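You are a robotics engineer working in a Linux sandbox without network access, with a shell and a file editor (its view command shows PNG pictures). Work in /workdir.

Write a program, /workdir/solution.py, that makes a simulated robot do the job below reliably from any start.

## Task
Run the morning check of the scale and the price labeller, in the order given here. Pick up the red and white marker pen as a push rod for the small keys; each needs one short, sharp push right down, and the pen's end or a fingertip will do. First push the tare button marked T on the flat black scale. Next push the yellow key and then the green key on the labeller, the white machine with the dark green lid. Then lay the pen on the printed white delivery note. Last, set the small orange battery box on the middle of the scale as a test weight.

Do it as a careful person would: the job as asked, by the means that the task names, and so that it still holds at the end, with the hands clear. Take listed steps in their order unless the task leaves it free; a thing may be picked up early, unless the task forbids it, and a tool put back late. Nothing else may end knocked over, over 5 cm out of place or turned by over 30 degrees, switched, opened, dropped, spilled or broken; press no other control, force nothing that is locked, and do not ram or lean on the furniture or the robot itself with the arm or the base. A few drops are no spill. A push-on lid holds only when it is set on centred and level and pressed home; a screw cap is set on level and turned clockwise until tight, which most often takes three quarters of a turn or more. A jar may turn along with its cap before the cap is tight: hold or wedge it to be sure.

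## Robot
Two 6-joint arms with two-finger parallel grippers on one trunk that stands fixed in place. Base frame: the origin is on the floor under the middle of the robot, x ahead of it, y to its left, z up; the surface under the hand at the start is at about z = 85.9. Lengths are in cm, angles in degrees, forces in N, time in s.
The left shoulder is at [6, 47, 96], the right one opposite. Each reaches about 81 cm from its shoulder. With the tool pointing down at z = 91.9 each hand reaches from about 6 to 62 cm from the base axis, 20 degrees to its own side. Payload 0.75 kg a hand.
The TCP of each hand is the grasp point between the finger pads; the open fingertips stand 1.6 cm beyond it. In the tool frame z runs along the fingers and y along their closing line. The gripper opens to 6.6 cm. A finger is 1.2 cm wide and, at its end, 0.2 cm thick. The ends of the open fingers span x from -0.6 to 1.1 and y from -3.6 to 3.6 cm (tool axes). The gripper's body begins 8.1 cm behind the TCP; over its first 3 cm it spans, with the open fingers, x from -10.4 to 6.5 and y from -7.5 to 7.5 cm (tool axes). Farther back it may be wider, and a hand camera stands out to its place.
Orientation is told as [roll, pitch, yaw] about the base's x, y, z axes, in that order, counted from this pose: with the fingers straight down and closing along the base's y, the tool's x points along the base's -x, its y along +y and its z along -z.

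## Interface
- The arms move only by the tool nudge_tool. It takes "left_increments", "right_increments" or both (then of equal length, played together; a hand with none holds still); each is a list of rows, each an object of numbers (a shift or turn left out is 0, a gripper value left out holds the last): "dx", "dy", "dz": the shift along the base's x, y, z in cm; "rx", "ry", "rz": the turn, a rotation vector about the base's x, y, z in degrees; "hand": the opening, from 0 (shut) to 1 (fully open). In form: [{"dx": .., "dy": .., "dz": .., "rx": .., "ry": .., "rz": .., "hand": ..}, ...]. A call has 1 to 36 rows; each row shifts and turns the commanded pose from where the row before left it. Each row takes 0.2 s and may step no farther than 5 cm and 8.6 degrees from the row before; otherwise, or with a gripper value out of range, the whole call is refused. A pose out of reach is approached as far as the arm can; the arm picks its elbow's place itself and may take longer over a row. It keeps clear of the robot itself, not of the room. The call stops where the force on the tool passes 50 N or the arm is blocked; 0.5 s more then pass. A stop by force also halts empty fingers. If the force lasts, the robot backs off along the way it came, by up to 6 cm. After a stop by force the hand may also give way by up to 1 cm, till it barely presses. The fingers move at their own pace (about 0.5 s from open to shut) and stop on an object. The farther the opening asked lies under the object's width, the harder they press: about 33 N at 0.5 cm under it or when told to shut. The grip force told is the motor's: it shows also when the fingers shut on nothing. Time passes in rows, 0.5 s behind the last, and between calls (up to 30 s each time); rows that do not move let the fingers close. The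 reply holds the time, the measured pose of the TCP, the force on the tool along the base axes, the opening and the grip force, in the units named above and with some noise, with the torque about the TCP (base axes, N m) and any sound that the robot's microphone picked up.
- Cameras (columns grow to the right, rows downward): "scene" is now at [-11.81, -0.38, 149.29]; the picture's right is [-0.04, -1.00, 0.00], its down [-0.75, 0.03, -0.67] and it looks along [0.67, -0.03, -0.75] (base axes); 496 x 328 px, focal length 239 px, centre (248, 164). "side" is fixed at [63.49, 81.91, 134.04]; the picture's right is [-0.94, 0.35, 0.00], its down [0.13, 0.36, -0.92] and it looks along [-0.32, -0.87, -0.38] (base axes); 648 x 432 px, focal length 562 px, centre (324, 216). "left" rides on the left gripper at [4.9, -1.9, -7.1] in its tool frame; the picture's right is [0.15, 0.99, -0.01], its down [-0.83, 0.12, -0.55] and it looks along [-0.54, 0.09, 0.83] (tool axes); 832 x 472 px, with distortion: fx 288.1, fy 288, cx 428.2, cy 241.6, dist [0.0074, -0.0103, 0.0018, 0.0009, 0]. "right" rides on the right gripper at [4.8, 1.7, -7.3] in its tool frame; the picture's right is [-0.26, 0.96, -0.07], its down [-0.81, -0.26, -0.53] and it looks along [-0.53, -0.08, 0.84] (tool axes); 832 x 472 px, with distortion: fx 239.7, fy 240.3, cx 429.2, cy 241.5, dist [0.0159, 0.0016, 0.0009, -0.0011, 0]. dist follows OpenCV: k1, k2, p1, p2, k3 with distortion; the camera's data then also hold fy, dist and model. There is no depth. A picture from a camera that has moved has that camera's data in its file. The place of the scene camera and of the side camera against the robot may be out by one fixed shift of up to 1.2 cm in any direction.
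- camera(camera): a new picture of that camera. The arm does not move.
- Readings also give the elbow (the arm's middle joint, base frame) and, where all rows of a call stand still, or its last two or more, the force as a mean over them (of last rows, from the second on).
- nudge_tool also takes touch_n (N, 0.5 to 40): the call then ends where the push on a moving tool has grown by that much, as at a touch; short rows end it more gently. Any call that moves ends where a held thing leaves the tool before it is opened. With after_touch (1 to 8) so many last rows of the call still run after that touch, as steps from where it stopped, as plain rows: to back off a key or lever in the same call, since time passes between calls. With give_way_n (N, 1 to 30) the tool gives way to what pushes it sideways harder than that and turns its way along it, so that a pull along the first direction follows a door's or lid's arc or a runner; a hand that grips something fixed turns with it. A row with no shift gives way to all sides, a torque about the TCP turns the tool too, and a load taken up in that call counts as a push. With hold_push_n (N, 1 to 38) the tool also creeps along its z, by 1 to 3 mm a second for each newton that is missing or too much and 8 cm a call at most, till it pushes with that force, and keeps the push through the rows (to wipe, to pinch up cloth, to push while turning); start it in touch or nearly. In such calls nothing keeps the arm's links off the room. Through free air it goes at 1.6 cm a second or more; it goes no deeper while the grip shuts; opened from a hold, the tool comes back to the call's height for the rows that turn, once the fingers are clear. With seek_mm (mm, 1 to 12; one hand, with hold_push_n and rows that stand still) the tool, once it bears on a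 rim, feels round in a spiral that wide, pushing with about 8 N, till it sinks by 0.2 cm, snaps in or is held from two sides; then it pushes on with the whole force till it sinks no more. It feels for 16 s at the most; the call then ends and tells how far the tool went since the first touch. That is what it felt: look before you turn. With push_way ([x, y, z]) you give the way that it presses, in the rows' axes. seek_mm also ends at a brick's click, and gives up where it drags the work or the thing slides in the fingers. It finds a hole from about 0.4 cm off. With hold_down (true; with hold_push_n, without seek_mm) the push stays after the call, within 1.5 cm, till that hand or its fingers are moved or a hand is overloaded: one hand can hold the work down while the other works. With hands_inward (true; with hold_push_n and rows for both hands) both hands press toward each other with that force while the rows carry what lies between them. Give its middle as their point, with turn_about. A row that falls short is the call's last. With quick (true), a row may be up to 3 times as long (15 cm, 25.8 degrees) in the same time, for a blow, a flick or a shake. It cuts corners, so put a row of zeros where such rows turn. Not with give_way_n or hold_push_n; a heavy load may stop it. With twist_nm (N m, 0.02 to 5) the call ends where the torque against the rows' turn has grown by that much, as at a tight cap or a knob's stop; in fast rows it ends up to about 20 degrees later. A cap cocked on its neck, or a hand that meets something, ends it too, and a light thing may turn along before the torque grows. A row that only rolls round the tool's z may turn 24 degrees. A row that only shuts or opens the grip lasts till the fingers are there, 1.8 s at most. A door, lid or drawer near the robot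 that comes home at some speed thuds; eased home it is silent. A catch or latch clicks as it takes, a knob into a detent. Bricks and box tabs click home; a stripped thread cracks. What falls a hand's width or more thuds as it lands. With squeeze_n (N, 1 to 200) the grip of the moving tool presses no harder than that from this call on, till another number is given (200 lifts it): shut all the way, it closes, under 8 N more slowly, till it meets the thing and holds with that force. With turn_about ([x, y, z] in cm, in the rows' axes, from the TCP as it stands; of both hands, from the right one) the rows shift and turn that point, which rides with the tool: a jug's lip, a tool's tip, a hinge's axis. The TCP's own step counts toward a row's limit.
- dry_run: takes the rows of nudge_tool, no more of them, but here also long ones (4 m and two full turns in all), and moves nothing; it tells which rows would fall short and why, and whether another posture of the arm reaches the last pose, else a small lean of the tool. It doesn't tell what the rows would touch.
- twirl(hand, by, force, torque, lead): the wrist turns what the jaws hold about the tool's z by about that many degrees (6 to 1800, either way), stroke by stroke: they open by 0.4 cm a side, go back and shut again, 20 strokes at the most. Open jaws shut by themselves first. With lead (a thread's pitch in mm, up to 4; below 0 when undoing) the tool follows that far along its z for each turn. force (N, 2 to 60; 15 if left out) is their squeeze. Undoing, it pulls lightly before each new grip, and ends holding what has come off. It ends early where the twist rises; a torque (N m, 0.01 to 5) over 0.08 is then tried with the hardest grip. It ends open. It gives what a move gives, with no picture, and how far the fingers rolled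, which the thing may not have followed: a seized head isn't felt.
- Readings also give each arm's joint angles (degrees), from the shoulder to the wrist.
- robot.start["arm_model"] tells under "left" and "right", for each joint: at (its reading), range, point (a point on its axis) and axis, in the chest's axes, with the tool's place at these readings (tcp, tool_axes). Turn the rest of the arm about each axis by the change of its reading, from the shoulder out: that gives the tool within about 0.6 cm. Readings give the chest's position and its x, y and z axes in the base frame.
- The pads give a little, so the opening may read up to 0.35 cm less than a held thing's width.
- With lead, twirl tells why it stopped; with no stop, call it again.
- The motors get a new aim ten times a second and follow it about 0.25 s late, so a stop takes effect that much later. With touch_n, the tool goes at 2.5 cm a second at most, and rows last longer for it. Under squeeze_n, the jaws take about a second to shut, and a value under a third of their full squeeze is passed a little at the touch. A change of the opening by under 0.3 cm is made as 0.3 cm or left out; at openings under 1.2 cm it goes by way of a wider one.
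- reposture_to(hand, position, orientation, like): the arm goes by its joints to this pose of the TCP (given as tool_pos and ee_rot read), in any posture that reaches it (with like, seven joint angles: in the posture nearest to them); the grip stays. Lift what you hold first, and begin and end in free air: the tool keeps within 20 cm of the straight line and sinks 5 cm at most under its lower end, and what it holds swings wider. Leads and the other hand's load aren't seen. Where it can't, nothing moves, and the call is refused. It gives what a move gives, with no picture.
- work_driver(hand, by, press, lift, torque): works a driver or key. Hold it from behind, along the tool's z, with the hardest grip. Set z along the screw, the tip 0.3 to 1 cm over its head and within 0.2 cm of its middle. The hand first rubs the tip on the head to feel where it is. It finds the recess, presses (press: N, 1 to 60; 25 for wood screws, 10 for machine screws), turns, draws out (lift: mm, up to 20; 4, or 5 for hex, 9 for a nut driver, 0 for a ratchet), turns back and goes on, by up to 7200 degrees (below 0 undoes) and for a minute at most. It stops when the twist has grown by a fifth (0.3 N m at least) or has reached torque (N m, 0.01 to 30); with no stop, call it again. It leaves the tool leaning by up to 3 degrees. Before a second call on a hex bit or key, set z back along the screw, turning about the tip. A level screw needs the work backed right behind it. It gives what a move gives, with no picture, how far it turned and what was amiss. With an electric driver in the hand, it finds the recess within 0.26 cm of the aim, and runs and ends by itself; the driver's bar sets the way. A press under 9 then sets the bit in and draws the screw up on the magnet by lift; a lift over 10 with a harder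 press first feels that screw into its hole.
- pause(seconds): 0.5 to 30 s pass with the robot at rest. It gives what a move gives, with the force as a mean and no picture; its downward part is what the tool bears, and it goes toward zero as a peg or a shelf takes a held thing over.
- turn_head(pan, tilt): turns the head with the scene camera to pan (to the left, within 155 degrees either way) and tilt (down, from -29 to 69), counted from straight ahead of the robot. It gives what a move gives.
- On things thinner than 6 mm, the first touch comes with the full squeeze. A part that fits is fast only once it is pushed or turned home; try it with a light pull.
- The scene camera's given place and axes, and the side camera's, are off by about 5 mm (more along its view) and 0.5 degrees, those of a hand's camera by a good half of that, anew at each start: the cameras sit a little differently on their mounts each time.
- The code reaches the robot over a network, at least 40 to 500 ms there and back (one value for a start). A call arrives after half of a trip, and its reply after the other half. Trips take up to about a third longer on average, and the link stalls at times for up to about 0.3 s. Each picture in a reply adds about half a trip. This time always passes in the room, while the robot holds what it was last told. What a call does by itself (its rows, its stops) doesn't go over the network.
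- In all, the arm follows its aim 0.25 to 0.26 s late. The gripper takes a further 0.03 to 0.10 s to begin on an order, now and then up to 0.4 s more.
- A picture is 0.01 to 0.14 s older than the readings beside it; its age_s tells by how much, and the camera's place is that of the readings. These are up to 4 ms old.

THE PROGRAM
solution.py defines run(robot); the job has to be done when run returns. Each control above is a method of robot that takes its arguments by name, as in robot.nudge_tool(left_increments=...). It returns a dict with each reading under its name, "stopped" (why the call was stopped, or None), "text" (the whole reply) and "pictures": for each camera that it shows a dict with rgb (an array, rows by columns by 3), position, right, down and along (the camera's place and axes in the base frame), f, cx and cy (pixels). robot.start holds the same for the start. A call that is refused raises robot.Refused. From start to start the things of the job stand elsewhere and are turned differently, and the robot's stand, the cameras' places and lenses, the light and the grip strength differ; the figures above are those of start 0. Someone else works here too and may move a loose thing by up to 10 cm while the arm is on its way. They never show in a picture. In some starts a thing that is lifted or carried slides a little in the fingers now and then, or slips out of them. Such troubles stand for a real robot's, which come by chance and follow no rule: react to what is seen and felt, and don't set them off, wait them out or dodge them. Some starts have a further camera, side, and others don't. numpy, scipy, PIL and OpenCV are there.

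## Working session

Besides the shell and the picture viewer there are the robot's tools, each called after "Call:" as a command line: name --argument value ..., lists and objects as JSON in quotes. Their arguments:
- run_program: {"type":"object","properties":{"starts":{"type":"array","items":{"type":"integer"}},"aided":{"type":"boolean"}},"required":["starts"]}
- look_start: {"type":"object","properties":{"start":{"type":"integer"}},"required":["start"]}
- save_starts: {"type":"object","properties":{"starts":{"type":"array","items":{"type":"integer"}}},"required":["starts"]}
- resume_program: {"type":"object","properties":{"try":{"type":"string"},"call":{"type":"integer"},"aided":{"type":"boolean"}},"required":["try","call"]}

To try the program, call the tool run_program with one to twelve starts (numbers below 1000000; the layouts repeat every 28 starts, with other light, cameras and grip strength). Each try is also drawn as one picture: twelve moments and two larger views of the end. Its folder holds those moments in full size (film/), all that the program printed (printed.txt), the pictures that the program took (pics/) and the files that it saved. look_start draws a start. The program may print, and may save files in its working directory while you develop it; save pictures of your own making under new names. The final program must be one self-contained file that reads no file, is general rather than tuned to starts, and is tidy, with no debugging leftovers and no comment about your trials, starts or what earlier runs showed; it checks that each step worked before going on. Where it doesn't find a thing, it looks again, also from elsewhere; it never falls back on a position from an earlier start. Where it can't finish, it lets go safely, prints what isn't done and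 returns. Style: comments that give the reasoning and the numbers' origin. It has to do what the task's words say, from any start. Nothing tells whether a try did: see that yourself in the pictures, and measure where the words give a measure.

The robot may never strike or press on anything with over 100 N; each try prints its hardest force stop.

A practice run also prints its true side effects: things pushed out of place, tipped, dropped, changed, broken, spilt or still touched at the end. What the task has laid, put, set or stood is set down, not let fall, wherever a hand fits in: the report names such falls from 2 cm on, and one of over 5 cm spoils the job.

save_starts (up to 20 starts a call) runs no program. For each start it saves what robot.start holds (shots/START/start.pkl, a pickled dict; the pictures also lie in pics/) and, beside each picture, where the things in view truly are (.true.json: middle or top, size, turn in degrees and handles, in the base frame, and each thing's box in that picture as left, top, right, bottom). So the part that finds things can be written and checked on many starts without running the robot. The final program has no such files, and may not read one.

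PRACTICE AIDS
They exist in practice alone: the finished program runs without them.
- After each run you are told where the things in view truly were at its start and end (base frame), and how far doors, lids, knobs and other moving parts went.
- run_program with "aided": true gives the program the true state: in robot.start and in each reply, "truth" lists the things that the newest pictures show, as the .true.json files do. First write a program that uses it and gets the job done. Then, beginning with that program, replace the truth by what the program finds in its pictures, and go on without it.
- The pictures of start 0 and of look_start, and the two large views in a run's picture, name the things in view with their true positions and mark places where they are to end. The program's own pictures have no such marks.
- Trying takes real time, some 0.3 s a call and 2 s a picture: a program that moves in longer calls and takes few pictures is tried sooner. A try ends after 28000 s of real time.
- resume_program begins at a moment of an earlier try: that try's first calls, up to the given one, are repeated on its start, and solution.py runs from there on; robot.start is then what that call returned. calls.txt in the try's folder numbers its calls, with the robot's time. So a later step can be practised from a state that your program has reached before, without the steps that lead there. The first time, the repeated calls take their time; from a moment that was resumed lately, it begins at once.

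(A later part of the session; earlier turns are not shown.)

View /workdir/runs/035_start5056/film.png

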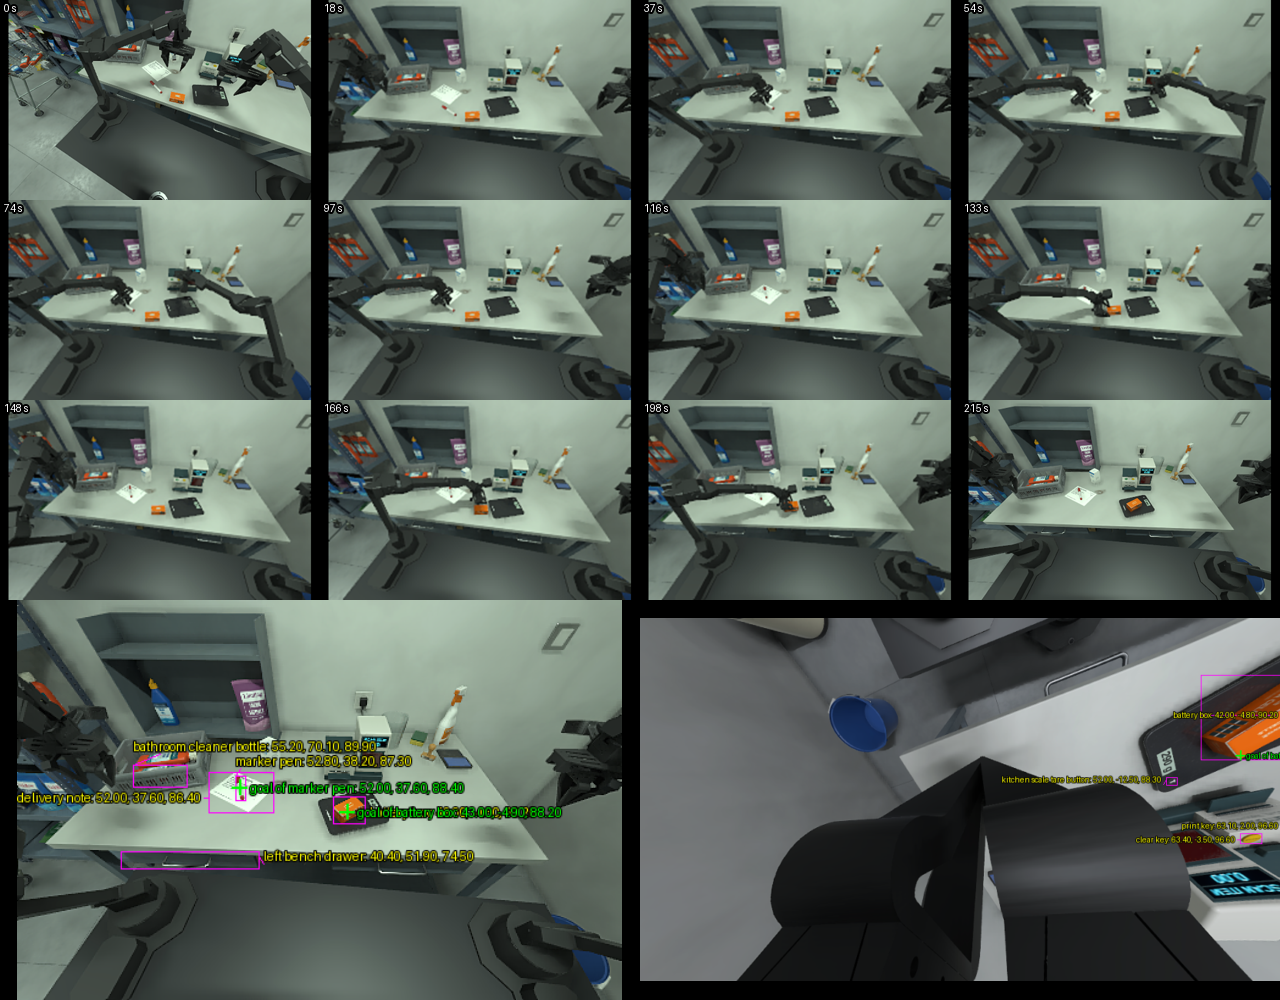

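Call:
run_program --starts '[5059,5060,5061,5062,5063,5064,5065,5066,5067]'

```text
start 5059: the program ran to its end; ended at 193 s after 98 calls; force stops 0; side effects: none; picture: runs/036_start5059/film.png
truly, at the start (base frame, cm): marker pen middle [39.8, 23.8, 87.3], turned 7.0 degrees; kitchen scale tare button middle [51.0, -17.0, 88.3], slid to -0.0 (shut 0.0, open 0.2); clear key middle [63.3, -7.8, 96.6], slid to -0.0 (shut 0.0, open 0.2); print key middle [62.8, -2.3, 96.6], slid to -0.0 (shut 0.0, open 0.2); delivery note middle [55.2, 25.5, 86.4], turned 99.0 degrees; battery box middle [55.4, 9.0, 88.4], turned -152.0 degrees; kitchen scale pan top [42.1, -9.3, 88.2], turned 21.0 degrees; kitchen scale middle [42.8, -11.0, 87.3], turned 21.0 degrees
truly, at the end (base frame, cm): marker pen middle [53.0, 26.9, 87.4], turned -32.0 degrees; kitchen scale tare button middle [51.1, -16.9, 88.3], slid to -0.0 (shut 0.0, open 0.2); clear key middle [63.3, -7.8, 96.6], slid to -0.0 (shut 0.0, open 0.2); print key middle [62.8, -2.3, 96.6], slid to -0.0 (shut 0.0, open 0.2); delivery note middle [55.1, 25.4, 86.4], turned 98.0 degrees; battery box middle [42.9, -8.5, 90.2]; kitchen scale pan top [42.2, -9.3, 88.2], turned 22.0 degrees; bathroom cleaner bottle middle [52.9, 65.3, 89.9], turned -138.0 degrees; grey tote middle [56.8, 68.8, 91.9], turned -48.0 degrees; left bench drawer middle [38.1, 46.5, 74.5], slid to 0.0 (shut 0.0, open 33.0)
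truly, parts that move: kitchen scale tare button slides from 0 (shut) to 2 (open) mm: -0 at the start, -0 to -0 on the way, -0 at the end; clear key slides from 0 (shut) to 2 (open) mm: -0 at the start, -0 to -0 on the way, -0 at the end; print key slides from 0 (shut) to 2 (open) mm: -0 at the start, -0 to -0 on the way, -0 at the end; left bench drawer slides from 0 (shut) to 330 (open) mm: 0 at the start, 0 to 0 on the way, 0 at the end; labeller roll lid turns from 0 (shut) to 105 (open) degrees: -0 at the start, -0 to -0 on the way, -0 at the end; right bench drawer slides from 0 (shut) to 330 (open) mm: 0 at the start, 0 to 0 on the way, 0 at the end
Trying to set the box on the scale: the box is not clearly seen.
The morning check is done.

start 5060: the program ran to its end; ended at 161 s after 89 calls; force stops 0; side effects: none; picture: runs/036_start5060/film.png
truly, at the start (base frame, cm): marker pen middle [40.0, 34.3, 87.4], turned 111.0 degrees; kitchen scale tare button middle [48.2, -18.1, 88.4], slid to -0.0 (shut 0.0, open 0.2); clear key middle [59.9, -8.2, 96.6], slid to -0.0 (shut 0.0, open 0.2); print key middle [59.9, -2.7, 96.6], slid to -0.0 (shut 0.0, open 0.2); delivery note middle [53.2, 28.2, 86.5], turned -90.0 degrees; battery box middle [30.1, 22.4, 88.5], turned 10.0 degrees; kitchen scale pan top [41.6, -8.4, 88.3], turned 6.0 degrees; kitchen scale middle [41.8, -10.2, 87.4], turned 6.0 degrees; price labeller middle [64.8, -11.7, 97.2], turned -89.0 degrees; labeller roll lid middle [68.6, -5.6, 97.1], turned to -0.0 degrees (shut 0.0, open 105.0); right bench drawer middle [40.1, -27.9, 74.5], slid to 0.0 (shut 0.0, open 33.0)
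truly, at the end (base frame, cm): marker pen middle [53.8, 29.0, 87.4], turned 119.0 degrees; kitchen scale tare button middle [48.4, -18.0, 88.4], slid to -0.0 (shut 0.0, open 0.2); clear key middle [59.9, -8.2, 96.6], slid to -0.0 (shut 0.0, open 0.2); print key middle [59.9, -2.7, 96.6], slid to -0.0 (shut 0.0, open 0.2); delivery note middle [53.0, 28.2, 86.5], turned -89.0 degrees; battery box middle [41.4, -8.1, 90.3]; kitchen scale pan top [41.6, -8.4, 88.3], turned 7.0 degrees; bathroom cleaner bottle middle [55.3, 67.6, 89.9], turned 174.0 degrees; left bench drawer middle [39.5, 48.1, 74.5], slid to 0.0 (shut 0.0, open 33.0)
truly, parts that move: kitchen scale tare button slides from 0 (shut) to 2 (open) mm: -0 at the start, -0 to -0 on the way, -0 at the end; clear key slides from 0 (shut) to 2 (open) mm: -0 at the start, -0 to -0 on the way, -0 at the end; print key slides from 0 (shut) to 2 (open) mm: -0 at the start, -0 to -0 on the way, -0 at the end; labeller roll lid turns from 0 (shut) to 105 (open) degrees: -0 at the start, -0 to -0 on the way, -0 at the end; right bench drawer slides from 0 (shut) to 330 (open) mm: 0 at the start, 0 to 0 on the way, 0 at the end; left bench drawer slides from 0 (shut) to 330 (open) mm: 0 at the start, 0 to 0 on the way, 0 at the end
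The morning check is done.

start 5061: the program ran to its end; ended at 172 s after 87 calls; force stops 0; side effects: none; picture: runs/036_start5061/film.png
truly, at the start (base frame, cm): marker pen middle [39.5, 39.3, 87.4], turned 106.0 degrees; kitchen scale tare button middle [45.5, -18.6, 88.4], slid to -0.0 (shut 0.0, open 0.2); clear key middle [58.1, -8.3, 96.7], slid to -0.0 (shut 0.0, open 0.2); print key middle [58.0, -2.8, 96.7], slid to -0.0 (shut 0.0, open 0.2); delivery note middle [52.4, 22.5, 86.5], turned 105.0 degrees; battery box middle [34.3, 22.4, 88.5], turned 159.0 degrees; kitchen scale pan top [39.1, -8.7, 88.3], turned 5.0 degrees; kitchen scale middle [39.3, -10.5, 87.4], turned 5.0 degrees; price labeller middle [63.0, -11.8, 97.3], turned -89.0 degrees; labeller roll lid middle [66.7, -5.7, 97.1], turned to -0.0 degrees (shut 0.0, open 105.0)
truly, at the end (base frame, cm): marker pen middle [52.9, 23.1, 87.4], turned 145.0 degrees; kitchen scale tare button middle [45.5, -18.6, 88.4], slid to -0.0 (shut 0.0, open 0.2); clear key middle [58.1, -8.3, 96.7], slid to -0.0 (shut 0.0, open 0.2); print key middle [58.0, -2.8, 96.7], slid to -0.0 (shut 0.0, open 0.2); delivery note middle [52.6, 22.8, 86.5], turned 105.0 degrees; battery box middle [39.4, -9.8, 90.3]; kitchen scale pan top [39.1, -8.7, 88.3], turned 5.0 degrees; left bench drawer middle [37.5, 47.9, 74.6], slid to 0.0 (shut 0.0, open 33.0)
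truly, parts that move: kitchen scale tare button slides from 0 (shut) to 2 (open) mm: -0 at the start, -0 to -0 on the way, -0 at the end; clear key slides from 0 (shut) to 2 (open) mm: -0 at the start, -0 to -0 on the way, -0 at the end; print key slides from 0 (shut) to 2 (open) mm: -0 at the start, -0 to -0 on the way, -0 at the end; labeller roll lid turns from 0 (shut) to 105 (open) degrees: -0 at the start, -0 to -0 on the way, -0 at the end; left bench drawer slides from 0 (shut) to 330 (open) mm: 0 at the start, 0 to 0 on the way, 0 at the end; right bench drawer slides from 0 (shut) to 330 (open) mm: 0 at the start, 0 to 0 on the way, 0 at the end
The morning check is done.

start 5062: the program ran to its end; ended at 250 s after 119 calls; force stops 3, the hardest at 50 N; side effects: none; picture: runs/036_start5062/film.png
truly, at the start (base frame, cm): marker pen middle [37.2, 11.8, 86.2], turned -107.0 degrees; kitchen scale tare button middle [48.6, -33.6, 87.2], slid to -0.0 (shut 0.0, open 0.2); clear key middle [64.0, -23.9, 95.5], slid to -0.0 (shut 0.0, open 0.2); print key middle [64.6, -18.4, 95.5], slid to -0.0 (shut 0.0, open 0.2); delivery note middle [62.1, 21.9, 85.3], turned -15.0 degrees; battery box middle [59.7, -7.1, 87.3], turned 137.0 degrees; kitchen scale pan top [45.3, -22.3, 87.1], turned -12.0 degrees; kitchen scale middle [44.9, -24.1, 86.2], turned -12.0 degrees; price labeller middle [68.5, -27.9, 96.1], turned -96.0 degrees; right bench drawer middle [42.2, -41.3, 73.4], slid to 0.0 (shut 0.0, open 33.0); labeller roll lid middle [72.9, -22.3, 95.9], turned to -0.0 degrees (shut 0.0, open 105.0)
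truly, at the end (base frame, cm): marker pen middle [61.7, 22.2, 86.3], turned -20.0 degrees; kitchen scale tare button middle [48.7, -33.5, 87.2], slid to -0.0 (shut 0.0, open 0.2); clear key middle [64.0, -23.9, 95.5], slid to -0.0 (shut 0.0, open 0.2); print key middle [64.6, -18.4, 95.5], slid to -0.0 (shut 0.0, open 0.2); delivery note middle [61.7, 21.3, 85.3], turned -15.0 degrees; battery box middle [45.6, -21.9, 89.1]; kitchen scale pan top [45.3, -22.3, 87.1], turned -11.0 degrees; kitchen scale middle [45.0, -24.0, 86.2], turned -11.0 degrees; right bench drawer middle [42.2, -41.3, 73.4], slid to 0.0 (shut 0.0, open 33.0)
truly, parts that move: kitchen scale tare button slides from 0 (shut) to 2 (open) mm: -0 at the start, -0 to -0 on the way, -0 at the end; clear key slides from 0 (shut) to 2 (open) mm: -0 at the start, -0 to -0 on the way, -0 at the end; print key slides from 0 (shut) to 2 (open) mm: -0 at the start, -0 to -0 on the way, -0 at the end; right bench drawer slides from 0 (shut) to 330 (open) mm: 0 at the start, 0 to 0 on the way, 0 at the end; labeller roll lid turns from 0 (shut) to 105 (open) degrees: -0 at the start, -0 to -0 on the way, -0 at the end; left bench drawer slides from 0 (shut) to 330 (open) mm: 0 at the start, 0 to 0 on the way, 0 at the end
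The morning check is done.

start 5063: the program ran to its end; ended at 166 s after 88 calls; force stops 0; side effects: none; picture: runs/036_start5063/film.png
truly, at the start (base frame, cm): marker pen middle [31.2, 38.3, 87.0], turned 110.0 degrees; kitchen scale tare button middle [48.3, -15.3, 88.0], slid to -0.0 (shut 0.0, open 0.2); clear key middle [61.9, -7.0, 96.3], slid to -0.0 (shut 0.0, open 0.2); print key middle [62.0, -1.5, 96.3], slid to -0.0 (shut 0.0, open 0.2); delivery note middle [53.0, 31.1, 86.1], turned 116.0 degrees; battery box middle [33.1, 18.2, 88.1], turned 8.0 degrees; kitchen scale pan top [41.5, -5.7, 87.9], turned 8.0 degrees; kitchen scale middle [41.7, -7.5, 87.0], turned 8.0 degrees; price labeller middle [66.7, -10.5, 96.8], turned -90.0 degrees; right bench drawer middle [41.8, -26.3, 74.1], slid to 0.0 (shut 0.0, open 33.0); labeller roll lid middle [70.6, -4.5, 96.7], turned to -0.0 degrees (shut 0.0, open 105.0)
truly, at the end (base frame, cm): marker pen middle [52.8, 31.6, 87.0], turned 148.0 degrees; kitchen scale tare button middle [48.3, -15.3, 88.0], slid to -0.0 (shut 0.0, open 0.2); clear key middle [61.9, -7.0, 96.3], slid to -0.0 (shut 0.0, open 0.2); print key middle [62.0, -1.5, 96.3], slid to -0.0 (shut 0.0, open 0.2); delivery note middle [52.9, 31.0, 86.1], turned 116.0 degrees; battery box middle [41.5, -5.8, 89.9]; kitchen scale pan top [41.5, -5.7, 87.9], turned 8.0 degrees
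truly, parts that move: kitchen scale tare button slides from 0 (shut) to 2 (open) mm: -0 at the start, -0 to -0 on the way, -0 at the end; clear key slides from 0 (shut) to 2 (open) mm: -0 at the start, -0 to -0 on the way, -0 at the end; print key slides from 0 (shut) to 2 (open) mm: -0 at the start, -0 to -0 on the way, -0 at the end; right bench drawer slides from 0 (shut) to 330 (open) mm: 0 at the start, 0 to 0 on the way, 0 at the end; labeller roll lid turns from 0 (shut) to 105 (open) degrees: -0 at the start, -0 to -0 on the way, -0 at the end; left bench drawer slides from 0 (shut) to 330 (open) mm: 0 at the start, 0 to 0 on the way, 0 at the end
The morning check is done.

start 5064: the program ran to its end; ended at 210 s after 102 calls; force stops 0; side effects: none; picture: runs/036_start5064/film.png
truly, at the start (base frame, cm): marker pen middle [34.3, 44.6, 87.0], turned -176.0 degrees; kitchen scale tare button middle [44.5, -17.5, 88.0], slid to -0.0 (shut 0.0, open 0.2); clear key middle [58.8, -7.6, 96.2], slid to -0.0 (shut 0.0, open 0.2); print key middle [58.6, -2.1, 96.2], slid to -0.0 (shut 0.0, open 0.2); delivery note middle [51.1, 26.2, 86.1], turned 112.0 degrees; battery box middle [28.2, 6.6, 88.1], turned 30.0 degrees; kitchen scale pan top [39.4, -7.0, 87.9], turned -2.0 degrees; kitchen scale middle [39.3, -8.8, 87.0], turned -2.0 degrees; price labeller middle [63.8, -10.9, 96.8], turned -88.0 degrees; labeller roll lid middle [67.4, -4.7, 96.7], turned to -0.0 degrees (shut 0.0, open 105.0); boxed bulb middle [67.7, 25.9, 91.8], turned -127.0 degrees
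truly, at the end (base frame, cm): marker pen middle [51.3, 26.6, 86.9], turned 153.0 degrees; kitchen scale tare button middle [44.6, -17.5, 88.0], slid to -0.0 (shut 0.0, open 0.2); clear key middle [58.8, -7.6, 96.2], slid to -0.0 (shut 0.0, open 0.2); print key middle [58.6, -2.1, 96.2], slid to -0.0 (shut 0.0, open 0.2); delivery note middle [51.3, 26.5, 86.1], turned 112.0 degrees; battery box middle [39.5, -6.8, 89.9]; kitchen scale pan top [39.4, -7.0, 87.9], turned -2.0 degrees; bathroom cleaner cap middle [57.7, 61.7, 89.5], turned -178.0 degrees; left bench drawer middle [36.6, 48.0, 74.1], slid to 0.0 (shut 0.0, open 33.0)
truly, parts that move: kitchen scale tare button slides from 0 (shut) to 2 (open) mm: -0 at the start, -0 to -0 on the way, -0 at the end; clear key slides from 0 (shut) to 2 (open) mm: -0 at the start, -0 to -0 on the way, -0 at the end; print key slides from 0 (shut) to 2 (open) mm: -0 at the start, -0 to -0 on the way, -0 at the end; labeller roll lid turns from 0 (shut) to 105 (open) degrees: -0 at the start, -0 to -0 on the way, -0 at the end; left bench drawer slides from 0 (shut) to 330 (open) mm: 0 at the start, 0 to 0 on the way, 0 at the end; right bench drawer slides from 0 (shut) to 330 (open) mm: 0 at the start, 0 to 0 on the way, 0 at the end
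Trying to set the box on the scale: the box is not clearly seen.
The morning check is done.

start 5065: the program ran to its end; ended at 196 s after 105 calls; force stops 0; side effects: none; picture: runs/036_start5065/film.png
truly, at the start (base frame, cm): marker pen middle [35.1, 16.5, 87.7], turned -142.0 degrees; kitchen scale tare button middle [50.7, -22.0, 88.7], slid to -0.0 (shut 0.0, open 0.2); clear key middle [64.2, -12.4, 97.0], slid to -0.0 (shut 0.0, open 0.2); print key middle [64.0, -6.9, 97.0], slid to -0.0 (shut 0.0, open 0.2); delivery note middle [52.1, 30.6, 86.8], turned -75.0 degrees; battery box middle [35.7, 4.2, 88.8], turned 72.0 degrees; kitchen scale pan top [43.7, -12.6, 88.6], turned 9.0 degrees; kitchen scale middle [44.0, -14.4, 87.7], turned 9.0 degrees; price labeller middle [69.2, -15.7, 97.5], turned -88.0 degrees; right bench drawer middle [45.1, -32.8, 74.9], slid to 0.0 (shut 0.0, open 33.0)
truly, at the end (base frame, cm): marker pen middle [52.4, 32.4, 87.8], turned 135.0 degrees; kitchen scale tare button middle [50.7, -22.0, 88.7], slid to -0.0 (shut 0.0, open 0.2); clear key middle [64.2, -12.4, 97.0], slid to -0.0 (shut 0.0, open 0.2); print key middle [64.0, -6.9, 97.0], slid to -0.0 (shut 0.0, open 0.2); delivery note middle [52.0, 30.5, 86.8], turned -75.0 degrees; battery box middle [43.9, -12.8, 90.6]; kitchen scale pan top [43.7, -12.6, 88.6], turned 9.0 degrees; bathroom cleaner cap middle [57.1, 54.7, 90.3], turned 178.0 degrees; bathroom cleaner bottle middle [57.5, 64.9, 90.3], turned 178.0 degrees; left bench drawer middle [41.9, 43.2, 74.9], slid to 0.0 (shut 0.0, open 33.0)
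truly, parts that move: kitchen scale tare button slides from 0 (shut) to 2 (open) mm: -0 at the start, -0 to -0 on the way, -0 at the end; clear key slides from 0 (shut) to 2 (open) mm: -0 at the start, -0 to -0 on the way, -0 at the end; print key slides from 0 (shut) to 2 (open) mm: -0 at the start, -0 to -0 on the way, -0 at the end; right bench drawer slides from 0 (shut) to 330 (open) mm: 0 at the start, 0 to 0 on the way, 0 at the end; left bench drawer slides from 0 (shut) to 330 (open) mm: 0 at the start, 0 to 0 on the way, 0 at the end; labeller roll lid turns from 0 (shut) to 105 (open) degrees: -0 at the start, -0 to -0 on the way, -0 at the end
Trying to pick up the pen: the pen is not clearly seen.
The morning check is done.

start 5066: the program ran to its end; ended at 165 s after 91 calls; force stops 0; side effects: none; picture: runs/036_start5066/film.png
truly, at the start (base frame, cm): marker pen middle [29.9, 25.8, 86.9], turned 62.0 degrees; kitchen scale tare button middle [49.8, -12.8, 87.9], slid to -0.0 (shut 0.0, open 0.2); clear key middle [61.9, -3.3, 96.1], slid to -0.0 (shut 0.0, open 0.2); print key middle [61.6, 2.2, 96.1], slid to -0.0 (shut 0.0, open 0.2); delivery note middle [54.6, 34.1, 86.0], turned -101.0 degrees; battery box middle [48.4, 16.4, 88.0], turned -156.0 degrees; kitchen scale pan top [42.9, -3.3, 87.8], turned 8.0 degrees; kitchen scale middle [43.2, -5.0, 86.9], turned 8.0 degrees; right bench drawer middle [43.0, -23.8, 74.0], slid to 0.0 (shut 0.0, open 33.0); price labeller middle [66.9, -6.5, 96.7], turned -87.0 degrees
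truly, at the end (base frame, cm): marker pen middle [54.3, 34.2, 86.9], turned -69.0 degrees; kitchen scale tare button middle [49.9, -12.8, 87.9], slid to -0.0 (shut 0.0, open 0.2); clear key middle [61.9, -3.3, 96.1], slid to -0.0 (shut 0.0, open 0.2); print key middle [61.6, 2.2, 96.1], slid to -0.0 (shut 0.0, open 0.2); delivery note middle [54.6, 34.1, 86.0], turned -101.0 degrees; battery box middle [42.5, -3.4, 89.8]; kitchen scale pan top [42.9, -3.3, 87.8], turned 8.0 degrees; left bench drawer middle [38.9, 52.1, 74.0], slid to 0.0 (shut 0.0, open 33.0)
truly, parts that move: kitchen scale tare button slides from 0 (shut) to 2 (open) mm: -0 at the start, -0 to -0 on the way, -0 at the end; clear key slides from 0 (shut) to 2 (open) mm: -0 at the start, -0 to -0 on the way, -0 at the end; print key slides from 0 (shut) to 2 (open) mm: -0 at the start, -0 to -0 on the way, -0 at the end; right bench drawer slides from 0 (shut) to 330 (open) mm: 0 at the start, 0 to 0 on the way, 0 at the end; left bench drawer slides from 0 (shut) to 330 (open) mm: 0 at the start, 0 to 0 on the way, 0 at the end; labeller roll lid turns from 0 (shut) to 105 (open) degrees: -0 at the start, -0 to -0 on the way, -0 at the end
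The morning check is done.

start 5067: the program ran to its end; ended at 216 s after 91 calls; force stops 0; side effects: none; picture: runs/036_start5067/film.png
truly, at the start (base frame, cm): marker pen middle [39.5, 23.6, 87.0], turned -88.0 degrees; kitchen scale tare button middle [47.7, -22.8, 88.0], slid to -0.0 (shut 0.0, open 0.2); clear key middle [60.2, -15.0, 96.2], slid to -0.0 (shut 0.0, open 0.2); print key middle [60.1, -9.5, 96.2], slid to -0.0 (shut 0.0, open 0.2); delivery note middle [52.2, 13.1, 86.1], turned 89.0 degrees; battery box middle [37.4, 5.5, 88.0], turned -83.0 degrees; kitchen scale pan top [40.1, -13.8, 87.8], turned 13.0 degrees; kitchen scale middle [40.5, -15.6, 86.9], turned 13.0 degrees; price labeller middle [65.0, -18.5, 96.8], turned -90.0 degrees; labeller roll lid middle [68.8, -12.5, 96.6], turned to -0.0 degrees (shut 0.0, open 105.0); right bench drawer middle [40.4, -34.7, 74.1], slid to 0.0 (shut 0.0, open 33.0)
truly, at the end (base frame, cm): marker pen middle [52.1, 13.4, 87.0], turned -50.0 degrees; kitchen scale tare button middle [47.8, -22.8, 88.0], slid to -0.0 (shut 0.0, open 0.2); clear key middle [60.2, -15.0, 96.2], slid to -0.0 (shut 0.0, open 0.2); print key middle [60.1, -9.5, 96.2], slid to -0.0 (shut 0.0, open 0.2); delivery note middle [52.2, 13.1, 86.1], turned 89.0 degrees; battery box middle [40.4, -13.6, 89.8]; kitchen scale pan top [40.1, -13.8, 87.8], turned 13.0 degrees; bathroom cleaner bottle middle [56.5, 61.8, 89.5], turned 165.0 degrees; kitchen scale middle [40.5, -15.6, 86.9], turned 13.0 degrees; right bench drawer middle [40.4, -34.7, 74.1], slid to 0.0 (shut 0.0, open 33.0)
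truly, parts that move: kitchen scale tare button slides from 0 (shut) to 2 (open) mm: -0 at the start, -0 to -0 on the way, -0 at the end; clear key slides from 0 (shut) to 2 (open) mm: -0 at the start, -0 to -0 on the way, -0 at the end; print key slides from 0 (shut) to 2 (open) mm: -0 at the start, -0 to -0 on the way, -0 at the end; labeller roll lid turns from 0 (shut) to 105 (open) degrees: -0 at the start, -0 to -0 on the way, -0 at the end; right bench drawer slides from 0 (shut) to 330 (open) mm: 0 at the start, 0 to 0 on the way, 0 at the end; left bench drawer slides from 0 (shut) to 330 (open) mm: 0 at the start, 0 to 0 on the way, 0 at the end
Trying to set the box on the scale: the box is not clearly seen.
The morning check is done.
```

View /workdir/runs/036_start5062/film.png

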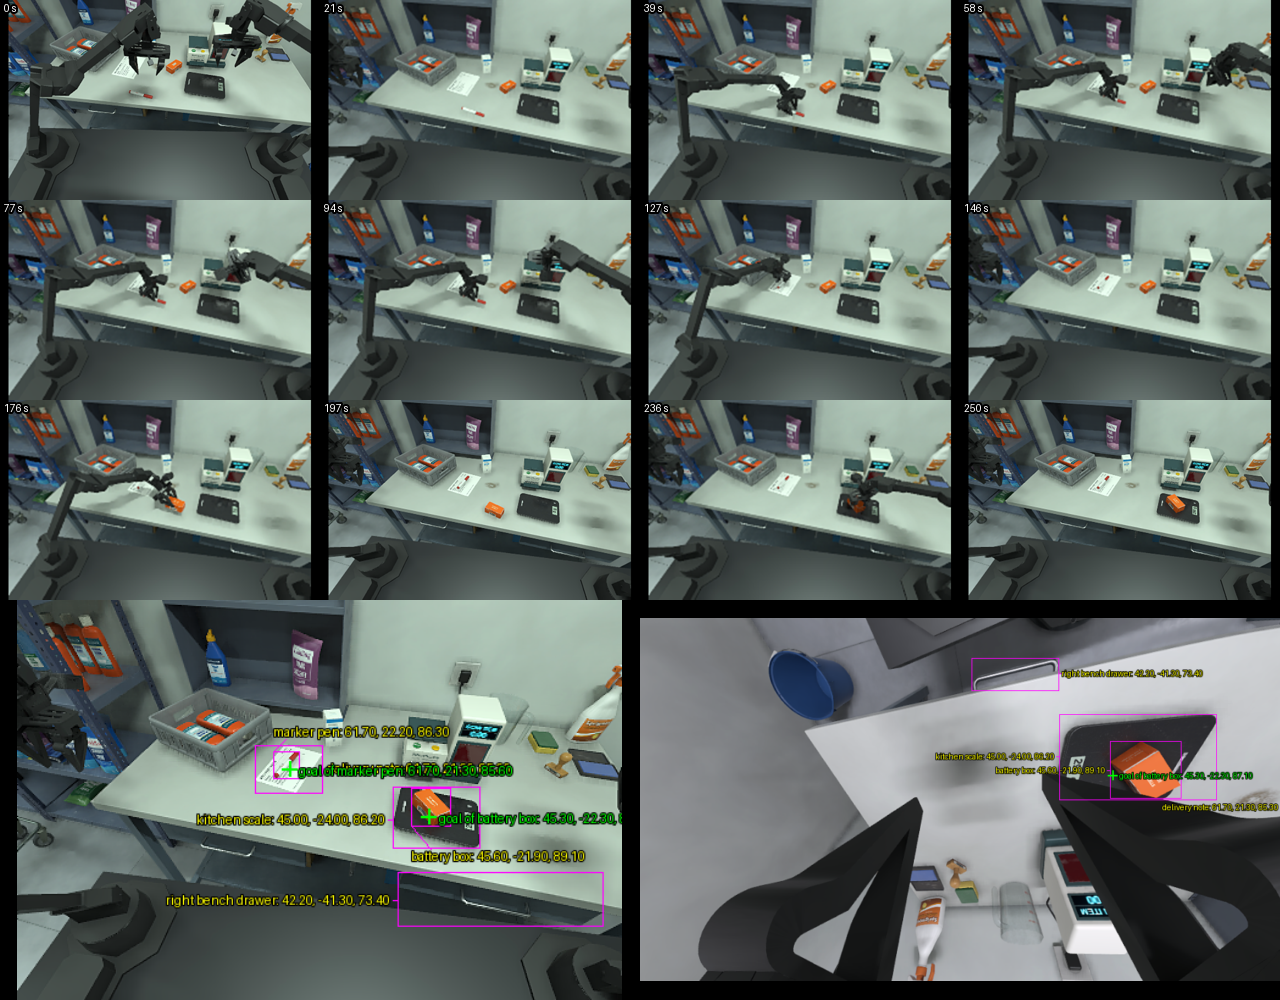

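```bash
cd /workdir && for d in runs/03[456]_start*; do cmp -s solution.py $d/solution.py || echo DIFF $d; done; grep -L "The morning check is done" runs/03[456]_start*/printed.txt; grep -H "Trying" runs/03[456]_start*/printed.txt; grep -nE "open\(|pickle|truth|debug|trace\(" solution.py
```

```text
runs/034_start5040/printed.txt:Trying to pick up the pen: the pen is not clearly seen.
runs/034_start5041/printed.txt:Trying to pick up the pen: the fingers missed the pen.
runs/034_start5041/printed.txt:Trying to pick up the pen: the pen is not clearly seen.
runs/035_start5053/printed.txt:Trying to set the box on the scale: the box is not clearly seen.
runs/035_start5054/printed.txt:Trying to pick up the pen: the pen is not clearly seen.
runs/035_start5056/printed.txt:Trying to set the box on the scale: the box is not clearly seen.
runs/035_start5056/printed.txt:Trying to set the box on the scale: the box slipped out of the fingers.
runs/036_start5059/printed.txt:Trying to set the box on the scale: the box is not clearly seen.
runs/036_start5064/printed.txt:Trying to set the box on the scale: the box is not clearly seen.
runs/036_start5065/printed.txt:Trying to pick up the pen: the pen is not clearly seen.
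runs/036_start5067/printed.txt:Trying to set the box on the scale: the box is not clearly seen.
```

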